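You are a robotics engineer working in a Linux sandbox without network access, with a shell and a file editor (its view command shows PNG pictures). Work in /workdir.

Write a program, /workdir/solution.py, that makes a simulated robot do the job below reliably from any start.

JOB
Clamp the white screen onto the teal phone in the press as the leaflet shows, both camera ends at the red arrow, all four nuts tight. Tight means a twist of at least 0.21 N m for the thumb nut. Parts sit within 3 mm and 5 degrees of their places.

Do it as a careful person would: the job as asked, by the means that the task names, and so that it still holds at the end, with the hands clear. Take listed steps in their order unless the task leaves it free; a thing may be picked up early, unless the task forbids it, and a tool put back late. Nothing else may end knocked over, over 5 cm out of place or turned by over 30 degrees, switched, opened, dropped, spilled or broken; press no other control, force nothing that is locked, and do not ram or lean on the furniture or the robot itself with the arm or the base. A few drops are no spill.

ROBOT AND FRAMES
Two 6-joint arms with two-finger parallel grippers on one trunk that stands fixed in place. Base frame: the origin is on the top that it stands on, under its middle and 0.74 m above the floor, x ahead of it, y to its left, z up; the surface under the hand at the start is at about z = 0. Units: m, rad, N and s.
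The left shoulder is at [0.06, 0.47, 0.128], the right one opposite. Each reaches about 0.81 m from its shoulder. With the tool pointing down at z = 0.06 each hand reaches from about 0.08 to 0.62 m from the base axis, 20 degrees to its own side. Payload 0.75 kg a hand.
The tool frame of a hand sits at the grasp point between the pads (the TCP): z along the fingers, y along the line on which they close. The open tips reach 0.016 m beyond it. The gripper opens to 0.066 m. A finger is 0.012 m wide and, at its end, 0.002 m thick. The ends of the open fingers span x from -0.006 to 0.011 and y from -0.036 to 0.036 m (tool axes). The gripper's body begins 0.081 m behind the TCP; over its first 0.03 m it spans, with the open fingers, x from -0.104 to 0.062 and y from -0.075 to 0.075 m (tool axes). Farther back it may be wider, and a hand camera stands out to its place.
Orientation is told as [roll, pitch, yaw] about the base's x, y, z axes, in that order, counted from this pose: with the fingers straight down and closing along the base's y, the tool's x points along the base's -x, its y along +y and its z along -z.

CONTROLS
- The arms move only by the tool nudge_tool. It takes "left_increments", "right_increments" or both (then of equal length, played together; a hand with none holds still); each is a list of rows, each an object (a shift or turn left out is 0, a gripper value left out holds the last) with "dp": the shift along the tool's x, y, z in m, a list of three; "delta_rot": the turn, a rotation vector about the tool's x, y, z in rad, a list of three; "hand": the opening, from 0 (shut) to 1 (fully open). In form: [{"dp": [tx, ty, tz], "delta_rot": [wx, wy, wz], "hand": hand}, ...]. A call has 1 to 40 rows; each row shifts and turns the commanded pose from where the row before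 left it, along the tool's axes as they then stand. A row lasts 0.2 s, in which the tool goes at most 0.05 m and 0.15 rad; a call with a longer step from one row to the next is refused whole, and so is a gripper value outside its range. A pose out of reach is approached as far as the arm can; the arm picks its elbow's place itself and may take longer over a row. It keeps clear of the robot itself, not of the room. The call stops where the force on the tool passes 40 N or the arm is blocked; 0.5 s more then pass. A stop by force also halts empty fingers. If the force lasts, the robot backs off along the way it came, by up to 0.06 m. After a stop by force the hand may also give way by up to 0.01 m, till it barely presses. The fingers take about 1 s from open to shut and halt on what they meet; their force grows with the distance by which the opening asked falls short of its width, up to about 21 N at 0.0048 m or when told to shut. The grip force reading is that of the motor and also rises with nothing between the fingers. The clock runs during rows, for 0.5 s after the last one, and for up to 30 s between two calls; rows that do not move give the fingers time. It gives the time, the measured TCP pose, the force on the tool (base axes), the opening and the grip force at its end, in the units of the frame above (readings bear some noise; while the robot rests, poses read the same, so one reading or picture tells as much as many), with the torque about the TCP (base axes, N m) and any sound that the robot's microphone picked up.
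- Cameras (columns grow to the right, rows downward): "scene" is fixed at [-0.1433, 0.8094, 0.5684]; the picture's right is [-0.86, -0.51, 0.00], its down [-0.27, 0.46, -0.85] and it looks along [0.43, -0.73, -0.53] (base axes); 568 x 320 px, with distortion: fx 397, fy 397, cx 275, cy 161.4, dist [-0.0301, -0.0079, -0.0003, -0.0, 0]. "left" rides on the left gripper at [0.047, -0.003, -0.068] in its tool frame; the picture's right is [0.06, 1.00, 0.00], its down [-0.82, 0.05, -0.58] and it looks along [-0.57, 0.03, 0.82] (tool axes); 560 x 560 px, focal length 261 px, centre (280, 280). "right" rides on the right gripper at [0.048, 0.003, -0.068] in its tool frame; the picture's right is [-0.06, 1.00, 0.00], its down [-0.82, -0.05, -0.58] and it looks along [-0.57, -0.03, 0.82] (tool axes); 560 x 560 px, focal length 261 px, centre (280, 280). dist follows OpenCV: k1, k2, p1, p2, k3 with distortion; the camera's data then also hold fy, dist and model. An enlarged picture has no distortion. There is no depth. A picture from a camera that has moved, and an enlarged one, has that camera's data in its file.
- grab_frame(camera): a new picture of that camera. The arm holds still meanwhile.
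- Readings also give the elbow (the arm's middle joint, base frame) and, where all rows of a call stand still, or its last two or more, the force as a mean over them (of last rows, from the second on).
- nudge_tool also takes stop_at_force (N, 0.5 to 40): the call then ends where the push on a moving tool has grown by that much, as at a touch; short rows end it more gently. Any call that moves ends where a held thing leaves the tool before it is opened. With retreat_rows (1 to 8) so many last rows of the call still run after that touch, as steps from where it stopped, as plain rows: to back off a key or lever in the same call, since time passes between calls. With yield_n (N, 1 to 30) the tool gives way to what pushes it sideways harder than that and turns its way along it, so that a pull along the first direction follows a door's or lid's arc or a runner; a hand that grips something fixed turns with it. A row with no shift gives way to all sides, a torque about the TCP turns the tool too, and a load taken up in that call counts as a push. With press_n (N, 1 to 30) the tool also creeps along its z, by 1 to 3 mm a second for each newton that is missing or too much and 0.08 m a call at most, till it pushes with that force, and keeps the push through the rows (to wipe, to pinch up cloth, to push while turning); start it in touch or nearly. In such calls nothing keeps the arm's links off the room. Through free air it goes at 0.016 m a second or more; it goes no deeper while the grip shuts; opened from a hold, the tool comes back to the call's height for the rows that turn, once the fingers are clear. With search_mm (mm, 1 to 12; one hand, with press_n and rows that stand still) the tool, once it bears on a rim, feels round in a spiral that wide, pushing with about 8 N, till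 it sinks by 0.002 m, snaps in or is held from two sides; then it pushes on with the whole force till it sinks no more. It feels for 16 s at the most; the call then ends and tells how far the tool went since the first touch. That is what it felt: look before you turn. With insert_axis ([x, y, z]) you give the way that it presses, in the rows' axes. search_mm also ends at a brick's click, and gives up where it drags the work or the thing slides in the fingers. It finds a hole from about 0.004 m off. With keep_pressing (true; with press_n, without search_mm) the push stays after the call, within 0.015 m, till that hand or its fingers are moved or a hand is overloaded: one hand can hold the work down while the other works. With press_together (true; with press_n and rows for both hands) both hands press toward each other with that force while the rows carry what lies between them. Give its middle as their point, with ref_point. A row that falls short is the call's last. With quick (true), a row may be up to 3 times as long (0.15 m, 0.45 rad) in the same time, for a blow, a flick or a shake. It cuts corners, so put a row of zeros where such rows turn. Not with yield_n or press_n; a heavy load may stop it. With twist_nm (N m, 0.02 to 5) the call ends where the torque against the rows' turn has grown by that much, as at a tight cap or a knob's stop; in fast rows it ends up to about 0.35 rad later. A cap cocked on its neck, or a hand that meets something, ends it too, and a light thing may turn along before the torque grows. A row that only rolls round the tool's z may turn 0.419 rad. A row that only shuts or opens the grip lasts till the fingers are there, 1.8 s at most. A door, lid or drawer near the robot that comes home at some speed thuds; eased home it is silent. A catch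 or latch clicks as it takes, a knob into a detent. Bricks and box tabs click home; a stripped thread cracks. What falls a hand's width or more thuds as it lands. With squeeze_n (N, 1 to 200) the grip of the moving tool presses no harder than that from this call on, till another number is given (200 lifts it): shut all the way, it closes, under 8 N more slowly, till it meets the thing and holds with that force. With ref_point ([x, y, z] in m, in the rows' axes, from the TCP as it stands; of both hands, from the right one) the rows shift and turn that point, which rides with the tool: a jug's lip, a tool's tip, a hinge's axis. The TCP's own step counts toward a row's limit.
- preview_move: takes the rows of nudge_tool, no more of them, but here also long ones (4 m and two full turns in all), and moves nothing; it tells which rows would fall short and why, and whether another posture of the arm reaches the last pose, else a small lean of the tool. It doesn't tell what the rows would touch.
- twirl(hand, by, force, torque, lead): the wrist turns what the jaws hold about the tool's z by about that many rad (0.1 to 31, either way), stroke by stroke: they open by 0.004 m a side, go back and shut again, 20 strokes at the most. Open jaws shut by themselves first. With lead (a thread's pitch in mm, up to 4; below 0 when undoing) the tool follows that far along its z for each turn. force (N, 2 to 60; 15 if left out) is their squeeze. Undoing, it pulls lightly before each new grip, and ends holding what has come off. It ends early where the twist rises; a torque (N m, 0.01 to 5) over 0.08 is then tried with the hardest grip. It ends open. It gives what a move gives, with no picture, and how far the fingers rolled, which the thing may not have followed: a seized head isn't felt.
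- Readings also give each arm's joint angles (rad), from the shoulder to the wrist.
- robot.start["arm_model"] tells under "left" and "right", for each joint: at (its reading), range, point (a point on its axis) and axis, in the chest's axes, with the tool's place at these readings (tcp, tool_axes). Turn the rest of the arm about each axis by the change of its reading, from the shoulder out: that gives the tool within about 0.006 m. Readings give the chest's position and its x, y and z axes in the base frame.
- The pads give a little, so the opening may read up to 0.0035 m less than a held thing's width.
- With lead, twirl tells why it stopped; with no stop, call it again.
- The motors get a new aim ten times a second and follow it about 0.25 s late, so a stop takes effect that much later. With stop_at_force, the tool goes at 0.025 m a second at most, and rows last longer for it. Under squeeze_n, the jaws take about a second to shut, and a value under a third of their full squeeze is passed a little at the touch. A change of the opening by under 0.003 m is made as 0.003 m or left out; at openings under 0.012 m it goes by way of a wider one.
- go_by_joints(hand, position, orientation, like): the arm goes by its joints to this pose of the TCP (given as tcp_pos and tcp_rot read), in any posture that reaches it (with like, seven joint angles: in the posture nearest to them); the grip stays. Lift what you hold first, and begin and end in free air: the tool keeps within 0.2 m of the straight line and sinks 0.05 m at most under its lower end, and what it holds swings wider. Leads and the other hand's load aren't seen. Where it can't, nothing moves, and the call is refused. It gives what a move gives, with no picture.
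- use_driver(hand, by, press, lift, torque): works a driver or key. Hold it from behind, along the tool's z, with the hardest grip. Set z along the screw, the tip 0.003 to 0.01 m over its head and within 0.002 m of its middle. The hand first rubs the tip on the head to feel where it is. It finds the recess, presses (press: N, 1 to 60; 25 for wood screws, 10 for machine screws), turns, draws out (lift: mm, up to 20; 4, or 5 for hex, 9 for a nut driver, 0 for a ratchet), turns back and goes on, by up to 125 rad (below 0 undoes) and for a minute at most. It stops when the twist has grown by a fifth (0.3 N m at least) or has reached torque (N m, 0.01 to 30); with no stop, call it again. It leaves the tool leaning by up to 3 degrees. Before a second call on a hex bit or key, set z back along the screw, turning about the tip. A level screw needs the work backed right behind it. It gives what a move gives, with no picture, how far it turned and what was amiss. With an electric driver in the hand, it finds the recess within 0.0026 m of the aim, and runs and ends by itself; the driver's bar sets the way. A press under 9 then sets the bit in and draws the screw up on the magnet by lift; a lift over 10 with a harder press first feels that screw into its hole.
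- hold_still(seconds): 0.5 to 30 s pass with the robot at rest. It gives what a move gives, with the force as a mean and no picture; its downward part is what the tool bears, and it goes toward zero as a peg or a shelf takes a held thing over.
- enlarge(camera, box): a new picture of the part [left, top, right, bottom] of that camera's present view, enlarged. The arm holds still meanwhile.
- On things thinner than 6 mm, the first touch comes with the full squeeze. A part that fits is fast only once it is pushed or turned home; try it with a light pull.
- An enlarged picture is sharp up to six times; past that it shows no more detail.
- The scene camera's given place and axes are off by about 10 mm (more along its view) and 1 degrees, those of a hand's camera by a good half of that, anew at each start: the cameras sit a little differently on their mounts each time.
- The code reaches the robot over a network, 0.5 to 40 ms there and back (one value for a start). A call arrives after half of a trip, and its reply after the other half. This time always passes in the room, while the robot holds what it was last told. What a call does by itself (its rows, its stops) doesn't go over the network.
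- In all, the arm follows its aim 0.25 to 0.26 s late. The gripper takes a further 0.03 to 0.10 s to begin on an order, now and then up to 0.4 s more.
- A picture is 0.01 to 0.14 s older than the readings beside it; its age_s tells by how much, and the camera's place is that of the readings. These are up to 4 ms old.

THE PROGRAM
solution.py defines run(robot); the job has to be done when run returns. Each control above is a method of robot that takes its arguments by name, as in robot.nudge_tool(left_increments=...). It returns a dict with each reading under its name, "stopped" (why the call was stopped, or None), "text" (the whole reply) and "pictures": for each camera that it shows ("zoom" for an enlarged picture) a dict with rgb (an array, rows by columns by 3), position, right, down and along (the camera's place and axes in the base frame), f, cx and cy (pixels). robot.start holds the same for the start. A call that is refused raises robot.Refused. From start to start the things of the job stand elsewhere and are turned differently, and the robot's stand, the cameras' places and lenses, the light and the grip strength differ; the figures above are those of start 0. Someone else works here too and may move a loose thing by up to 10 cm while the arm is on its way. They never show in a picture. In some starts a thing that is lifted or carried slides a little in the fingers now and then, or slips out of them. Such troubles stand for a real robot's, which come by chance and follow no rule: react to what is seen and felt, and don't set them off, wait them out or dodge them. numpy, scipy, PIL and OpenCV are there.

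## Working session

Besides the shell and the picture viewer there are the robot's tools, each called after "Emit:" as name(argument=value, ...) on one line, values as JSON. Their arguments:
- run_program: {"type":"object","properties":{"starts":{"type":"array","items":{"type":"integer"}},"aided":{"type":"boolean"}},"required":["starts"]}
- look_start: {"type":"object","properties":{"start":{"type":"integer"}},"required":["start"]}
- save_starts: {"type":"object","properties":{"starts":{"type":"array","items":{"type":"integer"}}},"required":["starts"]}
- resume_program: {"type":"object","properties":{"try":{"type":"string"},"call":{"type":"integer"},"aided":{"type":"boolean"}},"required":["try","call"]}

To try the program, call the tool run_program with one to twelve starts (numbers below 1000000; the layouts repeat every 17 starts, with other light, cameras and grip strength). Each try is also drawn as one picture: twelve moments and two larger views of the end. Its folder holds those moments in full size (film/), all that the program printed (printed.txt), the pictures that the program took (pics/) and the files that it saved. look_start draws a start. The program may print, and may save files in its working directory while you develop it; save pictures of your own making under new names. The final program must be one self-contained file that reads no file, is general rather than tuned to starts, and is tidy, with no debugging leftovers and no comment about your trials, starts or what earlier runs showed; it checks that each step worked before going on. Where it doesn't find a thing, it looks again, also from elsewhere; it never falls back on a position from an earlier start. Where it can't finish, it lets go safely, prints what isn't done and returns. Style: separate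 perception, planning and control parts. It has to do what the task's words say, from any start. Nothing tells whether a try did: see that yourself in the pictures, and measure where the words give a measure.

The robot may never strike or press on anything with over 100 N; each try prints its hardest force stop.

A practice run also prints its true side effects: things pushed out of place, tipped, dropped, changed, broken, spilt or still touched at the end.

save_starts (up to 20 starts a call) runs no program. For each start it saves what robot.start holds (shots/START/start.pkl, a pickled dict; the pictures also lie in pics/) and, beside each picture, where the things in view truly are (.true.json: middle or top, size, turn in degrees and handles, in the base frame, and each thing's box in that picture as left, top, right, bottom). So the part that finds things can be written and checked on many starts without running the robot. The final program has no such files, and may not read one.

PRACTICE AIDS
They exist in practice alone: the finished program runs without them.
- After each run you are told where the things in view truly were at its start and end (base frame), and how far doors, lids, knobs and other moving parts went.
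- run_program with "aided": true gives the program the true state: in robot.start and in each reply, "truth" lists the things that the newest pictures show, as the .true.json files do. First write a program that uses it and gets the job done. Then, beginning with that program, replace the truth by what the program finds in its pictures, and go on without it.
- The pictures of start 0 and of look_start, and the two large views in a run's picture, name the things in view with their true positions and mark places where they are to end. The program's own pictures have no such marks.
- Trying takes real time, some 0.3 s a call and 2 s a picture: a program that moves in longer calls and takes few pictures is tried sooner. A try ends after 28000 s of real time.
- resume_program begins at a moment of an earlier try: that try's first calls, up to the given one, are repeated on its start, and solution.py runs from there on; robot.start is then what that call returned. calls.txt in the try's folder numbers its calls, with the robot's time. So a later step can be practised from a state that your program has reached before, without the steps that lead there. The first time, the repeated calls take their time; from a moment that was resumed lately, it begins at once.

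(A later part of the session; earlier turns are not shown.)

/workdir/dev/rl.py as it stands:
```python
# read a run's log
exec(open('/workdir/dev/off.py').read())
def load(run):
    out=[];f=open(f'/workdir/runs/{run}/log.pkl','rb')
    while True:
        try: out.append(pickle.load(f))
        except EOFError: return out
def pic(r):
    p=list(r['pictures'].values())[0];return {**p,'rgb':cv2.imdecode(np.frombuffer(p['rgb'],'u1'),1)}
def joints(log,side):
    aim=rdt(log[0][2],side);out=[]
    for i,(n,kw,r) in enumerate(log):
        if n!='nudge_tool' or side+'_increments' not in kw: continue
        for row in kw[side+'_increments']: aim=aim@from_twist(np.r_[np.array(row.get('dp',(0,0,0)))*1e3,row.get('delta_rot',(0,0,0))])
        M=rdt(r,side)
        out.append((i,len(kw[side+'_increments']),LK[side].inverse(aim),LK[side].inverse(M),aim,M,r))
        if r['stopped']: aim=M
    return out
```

Emit:
run_program(starts=[200,201,202,203,204,205], aided=false)

```text
start 200: the program ran to its end; ended at 1714 s after 1308 calls; force stops 1, the hardest at 40 N; side effects: none; picture: runs/055_start200/film.png
truly, at the start (base frame, m): press base middle [0.443, -0.035, 0.028], turned 95.0 degrees; silicone pad middle [0.23, 0.192, 0.013], turned -87.0 degrees; teal phone body middle [0.222, 0.342, 0.014], turned -87.0 degrees; screen bezel middle [0.318, 0.197, 0.012], turned -87.0 degrees; white touch screen middle [0.31, 0.346, 0.012], turned -87.0 degrees; yellow cushion middle [0.406, 0.202, 0.014], turned -87.0 degrees; corner block middle [0.296, 0.014, 0.012], turned -141.0 degrees; spacer sleeve middle [0.079, -0.332, 0.011], turned -27.0 degrees; corner block middle [0.222, 0.075, 0.012], turned -87.0 degrees; spacer sleeve middle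 [0.117, -0.249, 0.011], turned 74.0 degrees; corner block middle [0.236, -0.205, 0.012], turned -82.0 degrees; spacer sleeve middle [0.175, -0.118, 0.011], turned 139.0 degrees; corner block middle [0.26, -0.097, 0.012], turned -41.0 degrees; spacer sleeve middle [0.277, -0.15, 0.011], turned 1.0 degrees; pressure plate middle [0.448, -0.282, 0.02], turned -92.0 degrees; thumb nut middle [0.331, -0.117, 0.008], turned -94.0 degrees
truly, at the end (base frame, m): press base middle [0.402, -0.032, 0.028], turned 99.0 degrees; spacer sleeve middle [0.369, -0.124, 0.029], turned -29.0 degrees; pressure plate middle [0.401, -0.032, 0.059], turned -81.0 degrees; thumb nut middle [0.343, 0.046, 0.057], turned -2.0 degrees; thumb nut middle [0.369, -0.124, 0.057], turned -63.0 degrees; thumb nut middle [0.46, -0.11, 0.057], turned -152.0 degrees; thumb nut middle [0.434, 0.06, 0.057], turned 78.0 degrees; phone parts rest middle [0.31, 0.271, 0.006], turned -87.0 degrees
Trying again: the press is not where it was.
Trying again: the press is not where it was.
Done: the press is loaded and all four nuts are tight.

start 201: the program ran to its end; ended at 1594 s after 1223 calls; force stops 0; side effects: none; picture: runs/055_start201/film.png
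truly, at the start (base frame, m): press base middle [0.355, -0.072, 0.028], turned 91.0 degrees; silicone pad middle [0.157, 0.136, 0.013], turned -92.0 degrees; teal phone body middle [0.164, 0.286, 0.014], turned -92.0 degrees; screen bezel middle [0.245, 0.133, 0.012], turned -92.0 degrees; white touch screen middle [0.252, 0.283, 0.012], turned -92.0 degrees; yellow cushion middle [0.333, 0.129, 0.014], turned -92.0 degrees; corner block middle [0.132, -0.082, 0.012], turned -145.0 degrees; spacer sleeve middle [0.412, -0.468, 0.011], turned -165.0 degrees; corner block middle [0.201, -0.098, 0.012], turned -43.0 degrees; spacer sleeve middle [0.21, -0.21, 0.011], turned 35.0 degrees; corner block middle [0.235, 0.001, 0.012], turned -15.0 degrees; spacer sleeve middle [0.593, -0.312, 0.011], turned -65.0 degrees; corner block middle [0.454, -0.511, 0.012], turned 147.0 degrees; spacer sleeve middle [0.12, -0.25, 0.011], turned 136.0 degrees; pressure plate middle [0.47, -0.29, 0.02], turned -90.0 degrees; thumb nut middle [0.477, -0.074, 0.008], turned -150.0 degrees
truly, at the end (base frame, m): press base middle [0.34, -0.066, 0.028], turned 99.0 degrees; spacer sleeve middle [0.307, -0.159, 0.029], turned -122.0 degrees; pressure plate middle [0.341, -0.067, 0.059], turned -81.0 degrees; thumb nut middle [0.373, 0.026, 0.057], turned -90.0 degrees; thumb nut middle [0.307, -0.158, 0.057], turned -54.0 degrees; thumb nut middle [0.398, -0.144, 0.057], turned 119.0 degrees; thumb nut middle [0.282, 0.012, 0.057], turned 118.0 degrees; phone parts rest middle [0.244, 0.208, 0.006], turned -92.0 degrees
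Done: the press is loaded and all four nuts are tight.

start 202: the program ran to its end; ended at 1037 s after 747 calls; force stops 0; side effects: none; picture: runs/055_start202/film.png
truly, at the start (base frame, m): press base middle [0.321, 0.048, 0.028], turned 80.0 degrees; silicone pad middle [0.231, 0.273, 0.013], turned -93.0 degrees; teal phone body middle [0.24, 0.423, 0.014], turned -93.0 degrees; screen bezel middle [0.319, 0.268, 0.012], turned -93.0 degrees; white touch screen middle [0.328, 0.418, 0.012], turned -93.0 degrees; yellow cushion middle [0.407, 0.263, 0.014], turned -93.0 degrees; corner block middle [0.079, 0.123, 0.012], turned -52.0 degrees; spacer sleeve middle [0.212, -0.064, 0.011], turned -147.0 degrees; corner block middle [0.29, -0.322, 0.012], turned -51.0 degrees; spacer sleeve middle [0.122, -0.129, 0.011], turned 124.0 degrees; corner block middle [0.119, 0.031, 0.012], turned 94.0 degrees; spacer sleeve middle [0.212, 0.093, 0.011], turned 37.0 degrees; corner block middle [0.113, -0.059, 0.012], turned 122.0 degrees; spacer sleeve middle [0.291, -0.199, 0.011], turned -46.0 degrees; pressure plate middle [0.452, -0.282, 0.02], turned 60.0 degrees; thumb nut middle [0.39, -0.121, 0.008], turned 60.0 degrees
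truly, at the end (base frame, m): press base middle [0.321, 0.047, 0.028], turned 81.0 degrees; pressure plate middle [0.321, 0.047, 0.059], turned 80.0 degrees; thumb nut middle [0.262, -0.031, 0.063], turned 81.0 degrees; thumb nut middle [0.23, -0.132, 0.008], turned 122.0 degrees; thumb nut middle [0.312, -0.261, 0.008], turned 76.0 degrees; thumb nut middle [0.191, -0.26, 0.008], turned -45.0 degrees; phone parts rest middle [0.319, 0.343, 0.006], turned -93.0 degrees
Trying again: stopped in row 35 (right hand): the held thing left the tool; the commanded pose is now the measured one.
Trying again: stopped in row 5 (right hand): the held thing left the tool; the commanded pose is now the measured one.
Trying again: stopped in row 4 (right hand): the held thing left the tool; the commanded pose is now the measured one.
Trying again: stopped in row 5 (right hand): the held thing left the tool; the commanded pose is now the measured one.
Trying again: stopped in row 5 (right hand): the held thing left the tool; the commanded pose is now the measured one.
Trying again: stopped in row 5 (right hand): the held thing left the tool; the commanded pose is now the measured one.
Trying again: stopped in row 1 (right hand): the held thing left the tool; the commanded pose is now the measured one.
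Giving up: stopped in row 5 (right hand): the held thing left the tool; the commanded pose is now the measured one.
Not done: 4 x thumb nut not fitted.
Not done: 4 of the 4 nuts not found tight.

start 203: the program ran to its end; ended at 1387 s after 1029 calls; force stops 0; side effects: none; picture: runs/055_start203/film.png
truly, at the start (base frame, m): press base middle [0.398, 0.0, 0.028], turned -2.0 degrees; silicone pad middle [0.252, 0.345, 0.013], turned -98.0 degrees; teal phone body middle [0.273, 0.494, 0.014], turned -98.0 degrees; screen bezel middle [0.339, 0.333, 0.012], turned -98.0 degrees; white touch screen middle [0.36, 0.481, 0.012], turned -98.0 degrees; yellow cushion middle [0.426, 0.32, 0.014], turned -98.0 degrees; corner block middle [0.336, 0.103, 0.012], turned -42.0 degrees; spacer sleeve middle [0.132, -0.268, 0.011], turned 81.0 degrees; corner block middle [0.337, -0.227, 0.012], turned 103.0 degrees; spacer sleeve middle [0.219, 0.207, 0.011], turned 8.0 degrees; corner block middle [0.274, 0.156, 0.012], turned 2.0 degrees; spacer sleeve middle [0.335, -0.144, 0.011], turned 178.0 degrees; corner block middle [0.169, 0.025, 0.012], turned -87.0 degrees; spacer sleeve middle [0.107, -0.126, 0.011], turned -142.0 degrees; pressure plate middle [0.441, -0.249, 0.02], turned -87.0 degrees; thumb nut middle [0.187, 0.088, 0.008], turned 163.0 degrees
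truly, at the end (base frame, m): press base middle [0.357, -0.004, 0.028], turned 9.0 degrees; pressure plate middle [0.358, -0.004, 0.059], turned -170.0 degrees; thumb nut middle [0.265, 0.028, 0.057], turned -180.0 degrees; thumb nut middle [0.435, 0.055, 0.057], turned 121.0 degrees; thumb nut middle [0.28, -0.063, 0.057], turned -85.0 degrees; thumb nut middle [0.28, -0.263, 0.008], turned 165.0 degrees; phone parts rest middle [0.345, 0.408, 0.006], turned -98.0 degrees
Trying again: a stud is out of both arms' reach.
Trying again: a stud is out of both arms' reach.
Trying again: a stud is out of both arms' reach.
Trying again: a stud is out of both arms' reach.
Trying again: a stud is out of both arms' reach.
Trying again: a stud is out of both arms' reach.
Trying again: a stud is out of both arms' reach.
Giving up: a stud is out of both arms' reach.
Not done: 1 x thumb nut not fitted.
Not done: 1 of the 4 nuts not found tight.

start 204: the program ran to its end; ended at 1556 s after 1237 calls; force stops 0; side effects: none; picture: runs/055_start204/film.png
truly, at the start (base frame, m): press base middle [0.401, 0.031, 0.028], turned -96.0 degrees; silicone pad middle [0.24, 0.275, 0.013], turned -96.0 degrees; teal phone body middle [0.257, 0.424, 0.014], turned -96.0 degrees; screen bezel middle [0.328, 0.266, 0.012], turned -96.0 degrees; white touch screen middle [0.344, 0.415, 0.012], turned -96.0 degrees; yellow cushion middle [0.415, 0.256, 0.014], turned -96.0 degrees; corner block middle [0.221, 0.083, 0.012], turned -145.0 degrees; spacer sleeve middle [0.272, 0.035, 0.011], turned -32.0 degrees; corner block middle [0.426, -0.139, 0.012], turned 0.0 degrees; spacer sleeve middle [0.383, -0.117, 0.011], turned 126.0 degrees; corner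 block middle [0.192, -0.291, 0.012], turned 167.0 degrees; spacer sleeve middle [0.474, -0.109, 0.011], turned 94.0 degrees; corner block middle [0.301, -0.121, 0.012], turned -76.0 degrees; spacer sleeve middle [0.273, -0.19, 0.011], turned -159.0 degrees; pressure plate middle [0.512, -0.318, 0.02], turned 25.0 degrees; thumb nut middle [0.192, -0.071, 0.008], turned 17.0 degrees
truly, at the end (base frame, m): press base middle [0.4, 0.03, 0.028], turned -97.0 degrees; spacer sleeve middle [0.364, 0.121, 0.029], turned -13.0 degrees; spacer sleeve middle [0.436, -0.061, 0.029], turned 152.0 degrees; spacer sleeve middle [0.344, -0.05, 0.029], turned -165.0 degrees; pressure plate middle [0.4, 0.031, 0.059], turned 84.0 degrees; thumb nut middle [0.364, 0.121, 0.057], turned -11.0 degrees; thumb nut middle [0.456, 0.11, 0.057], turned 168.0 degrees; thumb nut middle [0.436, -0.06, 0.057], turned -52.0 degrees; thumb nut middle [0.344, -0.049, 0.057], turned -163.0 degrees; phone parts rest middle [0.332, 0.34, 0.006], turned -96.0 degrees
Done: the press is loaded and all four nuts are tight.

start 205: the program ran to its end; ended at 1617 s after 1243 calls; force stops 0; side effects: none; picture: runs/055_start205/film.png
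truly, at the start (base frame, m): press base middle [0.295, -0.046, 0.028], turned 107.0 degrees; silicone pad middle [0.222, 0.226, 0.013], turned -97.0 degrees; teal phone body middle [0.24, 0.375, 0.014], turned -97.0 degrees; screen bezel middle [0.309, 0.215, 0.012], turned -97.0 degrees; white touch screen middle [0.328, 0.364, 0.012], turned -97.0 degrees; yellow cushion middle [0.396, 0.204, 0.014], turned -97.0 degrees; corner block middle [0.524, -0.48, 0.012], turned -55.0 degrees; spacer sleeve middle [0.182, -0.388, 0.011], turned 82.0 degrees; corner block middle [0.134, -0.023, 0.012], turned -109.0 degrees; spacer sleeve middle [0.434, -0.097, 0.011], turned -72.0 degrees; corner block middle [0.374, -0.345, 0.012], turned -140.0 degrees; spacer sleeve middle [0.113, -0.135, 0.011], turned 120.0 degrees; corner block middle [0.377, -0.444, 0.012], turned -166.0 degrees; spacer sleeve middle [0.085, -0.089, 0.011], turned -34.0 degrees; pressure plate middle [0.47, -0.29, 0.02], turned -90.0 degrees; thumb nut middle [0.299, -0.238, 0.008], turned -53.0 degrees
truly, at the end (base frame, m): press base middle [0.295, -0.047, 0.028], turned 106.0 degrees; spacer sleeve middle [0.363, -0.117, 0.029], turned 39.0 degrees; pressure plate middle [0.293, -0.047, 0.059], turned -74.0 degrees; thumb nut middle [0.363, -0.117, 0.057], turned -60.0 degrees; thumb nut middle [0.274, -0.143, 0.057], turned -103.0 degrees; thumb nut middle [0.315, 0.048, 0.057], turned -26.0 degrees; thumb nut middle [0.227, 0.023, 0.057], turned -147.0 degrees; phone parts rest middle [0.314, 0.29, 0.006], turned -97.0 degrees
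Done: the press is loaded and all four nuts are tight.
```

```bash
cd /workdir; ls runs/055_start202 | head -30; tail -60 runs/055_start202/calls.txt | cut -c1-330
```

```text
calls.txt
film
film.png
pics
printed.txt
solution.py
688 955.5 s nudge_tool
689 955.5 s enlarge
690 956.8 s nudge_tool
691 958.3 s nudge_tool
692 959.6 s nudge_tool
693 961.6 s nudge_tool
694 962.5 s nudge_tool
695 963.5 s nudge_tool
696 964.6 s nudge_tool
697 966.1 s nudge_tool
698 968.6 s nudge_tool
699 969.4 s nudge_tool
700 969.4 s grab_frame
701 974.7 s nudge_tool
702 979.9 s nudge_tool
703 980.6 s nudge_tool
704 980.6 s grab_frame
705 981.7 s nudge_tool
706 981.7 s enlarge
707 987.3 s nudge_tool
708 992.7 s nudge_tool
709 993.4 s nudge_tool
710 993.4 s grab_frame
711 994.2 s nudge_tool
712 994.2 s enlarge
713 995.5 s nudge_tool
714 996.2 s nudge_tool
715 996.2 s enlarge
716 997.9 s nudge_tool
717 999.0 s nudge_tool
718 1000.4 s nudge_tool
719 1001.7 s nudge_tool
720 1003.2 s nudge_tool
721 1004.6 s nudge_tool
722 1005.5 s nudge_tool
723 1006.4 s nudge_tool
724 1007.5 s nudge_tool
725 1009.1 s nudge_tool
726 1011.6 s nudge_tool
727 1012.3 s nudge_tool
728 1012.3 s grab_frame
729 1013.2 s nudge_tool
730 1013.2 s enlarge
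731 1017.0 s nudge_tool
732 1017.7 s nudge_tool
733 1017.7 s grab_frame
734 1018.8 s nudge_tool
735 1018.8 s enlarge
736 1019.9 s nudge_tool
737 1020.6 s nudge_tool
738 1020.6 s enlarge
739 1022.1 s nudge_tool
740 1023.6 s nudge_tool
741 1025.0 s nudge_tool
742 1027.0 s nudge_tool
743 1028.0 s nudge_tool
744 1028.9 s nudge_tool
745 1030.1 s nudge_tool
746 1031.6 s nudge_tool
747 1036.8 s nudge_tool
```

View /workdir/runs/055_start202/film.png

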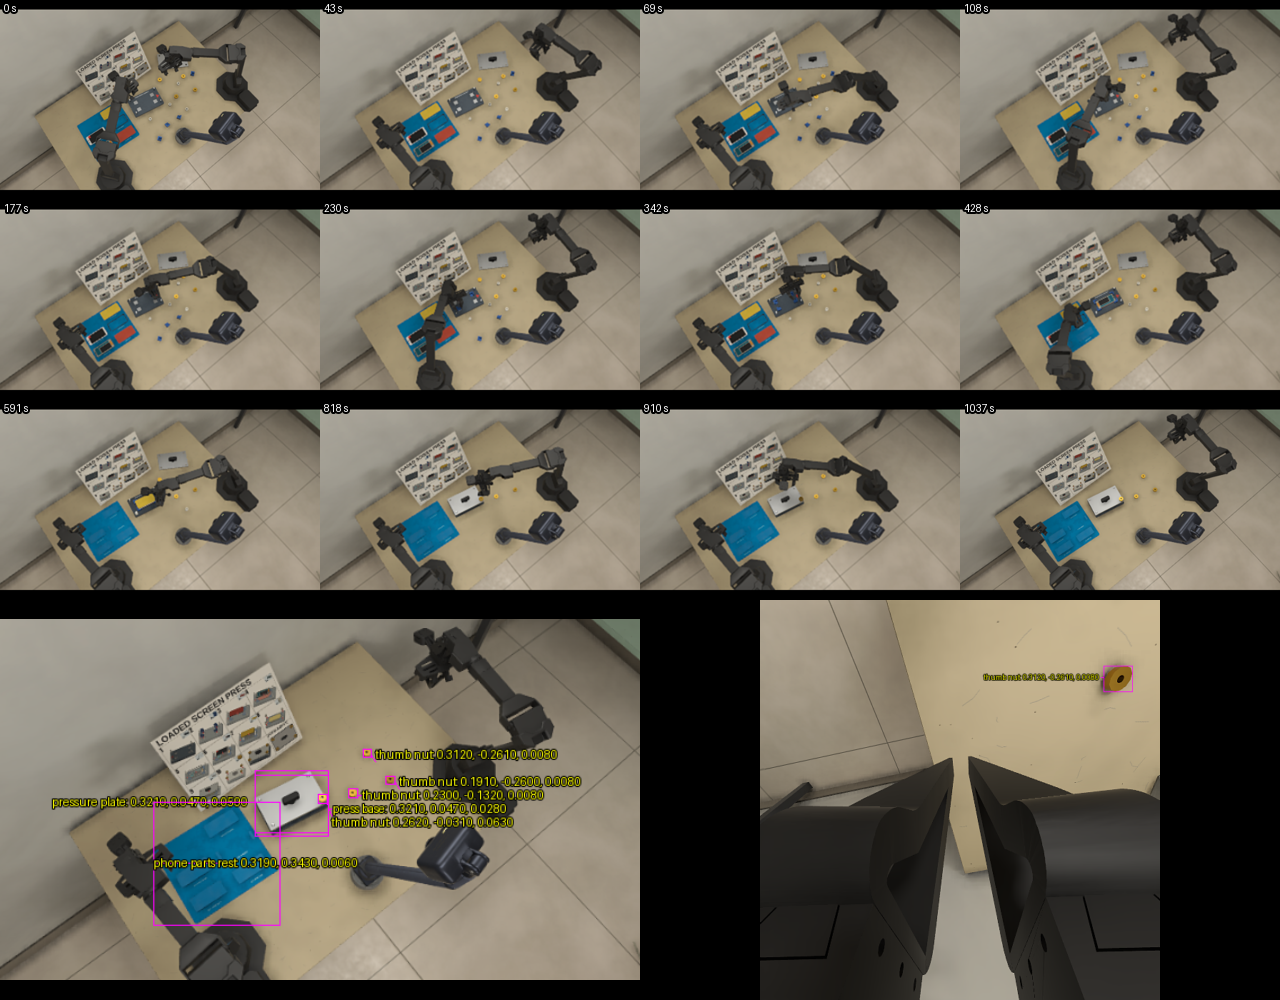

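```bash
cd /workdir; ls runs/055_start202/pics | grep png | tail -90 | tr '\n' ' '; cat runs/055_start202/printed.txt; sed -n 540,690p runs/055_start202/calls.txt | awk '{printf "%s:%s:%s ", $1,$2,$4}'; cat tmp/v.py
```

```text
411_zoom.png 414_zoom.png 416_left.png 419_left.png 421_zoom.png 429_left.png 434_right.png 437_zoom.png 444_zoom.png 447_zoom.png 449_right.png 452_right.png 454_zoom.png 465_right.png 468_right.png 471_zoom.png 477_zoom.png 480_zoom.png 482_right.png 485_right.png 487_zoom.png 496_right.png 500_left.png 503_zoom.png 511_zoom.png 515_zoom.png 517_left.png 520_left.png 522_zoom.png 535_left.png 540_right.png 543_right.png 546_right.png 553_right.png 556_right.png 566_right.png 570_right.png 573_zoom.png 580_zoom.png 583_zoom.png 585_right.png 587_zoom.png 596_zoom.png 606_right.png 608_zoom.png 611_right.png 613_zoom.png 616_zoom.png 628_right.png 631_right.png 635_right.png 638_right.png 642_left.png 644_zoom.png 646_zoom.png 650_right.png 652_zoom.png 656_zoom.png 670_right.png 672_zoom.png 675_right.png 677_zoom.png 680_zoom.png 692_right.png 696_right.png 699_right.png 701_zoom.png 703_zoom.png 705_zoom.png 708_right.png 710_zoom.png 713_right.png 715_zoom.png 718_zoom.png 729_right.png 731_zoom.png 734_right.png 736_zoom.png 739_zoom.png 751_right.png 755_left.png 757_zoom.png 761_right.png 763_zoom.png 766_zoom.png 780_right.png 782_zoom.png 785_right.png 787_zoom.png 790_zoom.png Trying again: stopped in row 35 (right hand): the held thing left the tool; the commanded pose is now the measured one.
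Trying again: stopped in row 5 (right hand): the held thing left the tool; the commanded pose is now the measured one.
Trying again: stopped in row 4 (right hand): the held thing left the tool; the commanded pose is now the measured one.
Trying again: stopped in row 5 (right hand): the held thing left the tool; the commanded pose is now the measured one.
Trying again: stopped in row 5 (right hand): the held thing left the tool; the commanded pose is now the measured one.
Trying again: stopped in row 5 (right hand): the held thing left the tool; the commanded pose is now the measured one.
Trying again: stopped in row 1 (right hand): the held thing left the tool; the commanded pose is now the measured one.
Giving up: stopped in row 5 (right hand): the held thing left the tool; the commanded pose is now the measured one.
Not done: 4 x thumb nut not fitted.
Not done: 4 of the 4 nuts not found tight.
540:752.6:nudge_tool 541:752.6:enlarge 542:754.0:nudge_tool 543:755.5:nudge_tool 544:756.7:nudge_tool 545:758.2:nudge_tool 546:759.5:nudge_tool 547:763.0:nudge_tool 548:764.1:nudge_tool 549:764.9:nudge_tool 550:764.9:enlarge 551:765.9:nudge_tool 552:773.9:nudge_tool 553:774.9:nudge_tool 554:775.8:nudge_tool 555:776.9:nudge_tool 556:778.6:nudge_tool 557:780.3:nudge_tool 558:781.1:nudge_tool 559:781.1:grab_frame 560:782.2:nudge_tool 561:782.2:enlarge 562:789.9:nudge_tool 563:790.6:nudge_tool 564:790.6:grab_frame 565:791.4:nudge_tool 566:791.4:enlarge 567:792.7:nudge_tool 568:793.5:nudge_tool 569:793.5:enlarge 570:795.0:nudge_tool 571:796.7:nudge_tool 572:797.6:nudge_tool 573:798.7:nudge_tool 574:800.8:nudge_tool 575:801.8:nudge_tool 576:802.7:nudge_tool 577:803.8:nudge_tool 578:805.4:nudge_tool 579:807.5:nudge_tool 580:808.3:nudge_tool 581:808.3:grab_frame 582:812.6:nudge_tool 583:813.3:nudge_tool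 584:813.3:grab_frame 585:817.9:nudge_tool 586:818.6:nudge_tool 587:818.6:grab_frame 588:823.1:nudge_tool 589:823.9:nudge_tool 590:823.9:grab_frame 591:829.9:nudge_tool 592:835.0:nudge_tool 593:835.7:nudge_tool 594:835.7:grab_frame 595:837.1:nudge_tool 596:837.1:enlarge 597:842.0:nudge_tool 598:842.0:enlarge 599:853.4:nudge_tool 600:858.8:nudge_tool 601:859.5:nudge_tool 602:859.5:grab_frame 603:860.3:nudge_tool 604:860.3:enlarge 605:861.6:nudge_tool 606:862.3:nudge_tool 607:862.3:enlarge 608:863.8:nudge_tool 609:864.7:nudge_tool 610:866.2:nudge_tool 611:867.6:nudge_tool 612:868.5:nudge_tool 613:869.6:nudge_tool 614:871.6:nudge_tool 615:872.5:nudge_tool 616:873.4:nudge_tool 617:874.5:nudge_tool 618:876.1:nudge_tool 619:877.6:nudge_tool 620:878.3:nudge_tool 621:878.3:grab_frame 622:879.2:nudge_tool 623:879.2:enlarge 624:887.0:nudge_tool 625:887.7:nudge_tool 626:887.7:grab_frame 627:888.5:nudge_tool 628:888.5:enlarge 629:889.8:nudge_tool 630:890.5:nudge_tool 631:890.6:enlarge 632:892.1:nudge_tool 633:893.2:nudge_tool 634:894.5:nudge_tool 635:895.8:nudge_tool 636:898.1:nudge_tool 637:899.0:nudge_tool 638:899.9:nudge_tool 639:901.0:nudge_tool 640:902.6:nudge_tool 641:904.7:nudge_tool 642:905.4:nudge_tool 643:905.4:grab_frame 644:909.5:nudge_tool 645:910.2:nudge_tool 646:910.2:grab_frame 647:915.2:nudge_tool 648:915.9:nudge_tool 649:915.9:grab_frame 650:917.0:nudge_tool 651:917.0:enlarge 652:918.0:nudge_tool 653:918.0:enlarge 654:919.0:nudge_tool 655:919.0:enlarge 656:926.7:nudge_tool 657:927.4:nudge_tool 658:927.4:grab_frame 659:928.6:nudge_tool 660:928.6:enlarge 661:931.5:nudge_tool 662:932.2:nudge_tool 663:932.2:grab_frame 664:933.0:nudge_tool 665:933.0:enlarge 666:934.3:nudge_tool 667:935.0:nudge_tool 668:935.0:enlarge 669:936.5:nudge_tool 670:938.2:nudge_tool 671:939.5:nudge_tool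 672:941.6:nudge_tool 673:942.5:nudge_tool 674:943.4:nudge_tool 675:944.5:nudge_tool 676:946.1:nudge_tool 677:947.2:nudge_tool 678:947.9:nudge_tool 679:947.9:grab_frame 680:948.8:nudge_tool 681:948.8:enlarge 682:952.0:nudge_tool 683:952.7:nudge_tool 684:952.7:grab_frame 685:953.7:nudge_tool 686:953.7:enlarge 687:954.8:nudge_tool 688:955.5:nudge_tool 689:955.5:enlarge 690:956.8:nudge_tool # v.py RUN ncols size idx...   (idx = call number as in out.txt; shows the last picture at or before it)
exec(open('/workdir/dev/rl.py').read())
import re
run=sys.argv[1];log=load(run);off=int(re.findall(r'\[(\d+) ',open(f'/workdir/runs/{run}/out.txt').readline())[0]) if '_RESUME = (' in open(f'/workdir/runs/{run}/solution.py').read() else 0
if off: off=int(re.findall(r'_RESUME = \((\d+)',open(f'/workdir/runs/{run}/solution.py').read())[0])
S=int(sys.argv[3]);ims=[]
for a in sys.argv[4:]:
    i=min(int(a)-off,len(log)-1)
    while not log[i][2]['pictures']: i-=1
    im=cv2.resize(np.ascontiguousarray(pic(log[i][2])['rgb'][::-1,::-1]),(S,S),interpolation=cv2.INTER_AREA);im=(255*(im/255)**.8).astype('u1')
    cv2.putText(im,str(i+off),(5,25),0,0.8,(255,0,0),2);ims.append(im)
montage(ims,int(sys.argv[2]))
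```

```bash
cd /workdir; cat > tmp/pv.py <<'E'
import sys,glob,os,cv2,numpy as np
run,cols,S,a,b=sys.argv[1],*map(int,sys.argv[2:6])
fs=[f for f in sorted(glob.glob(f'/workdir/runs/{run}/pics/*.png'),key=lambda f:int(os.path.basename(f).split('_')[0])) if a<=int(os.path.basename(f).split('_')[0])<=b]
ims=[]
for f in fs:
    im=cv2.resize(cv2.imread(f)[::-1,::-1],(S,S),interpolation=cv2.INTER_AREA);im=(255*(im/255)**.8).astype('u1')
    cv2.putText(im,os.path.basename(f)[:-4],(5,20),0,0.6,(0,0,255),2);ims.append(im)
while len(ims)%cols: ims.append(0*ims[0])
cv2.imwrite('/workdir/tmp/a.png',np.vstack([np.hstack(ims[i:i+cols]) for i in range(0,len(ims),cols)]))
E
python tmp/pv.py 055_start202 6 260 570 680
```

```text
(no output)
```

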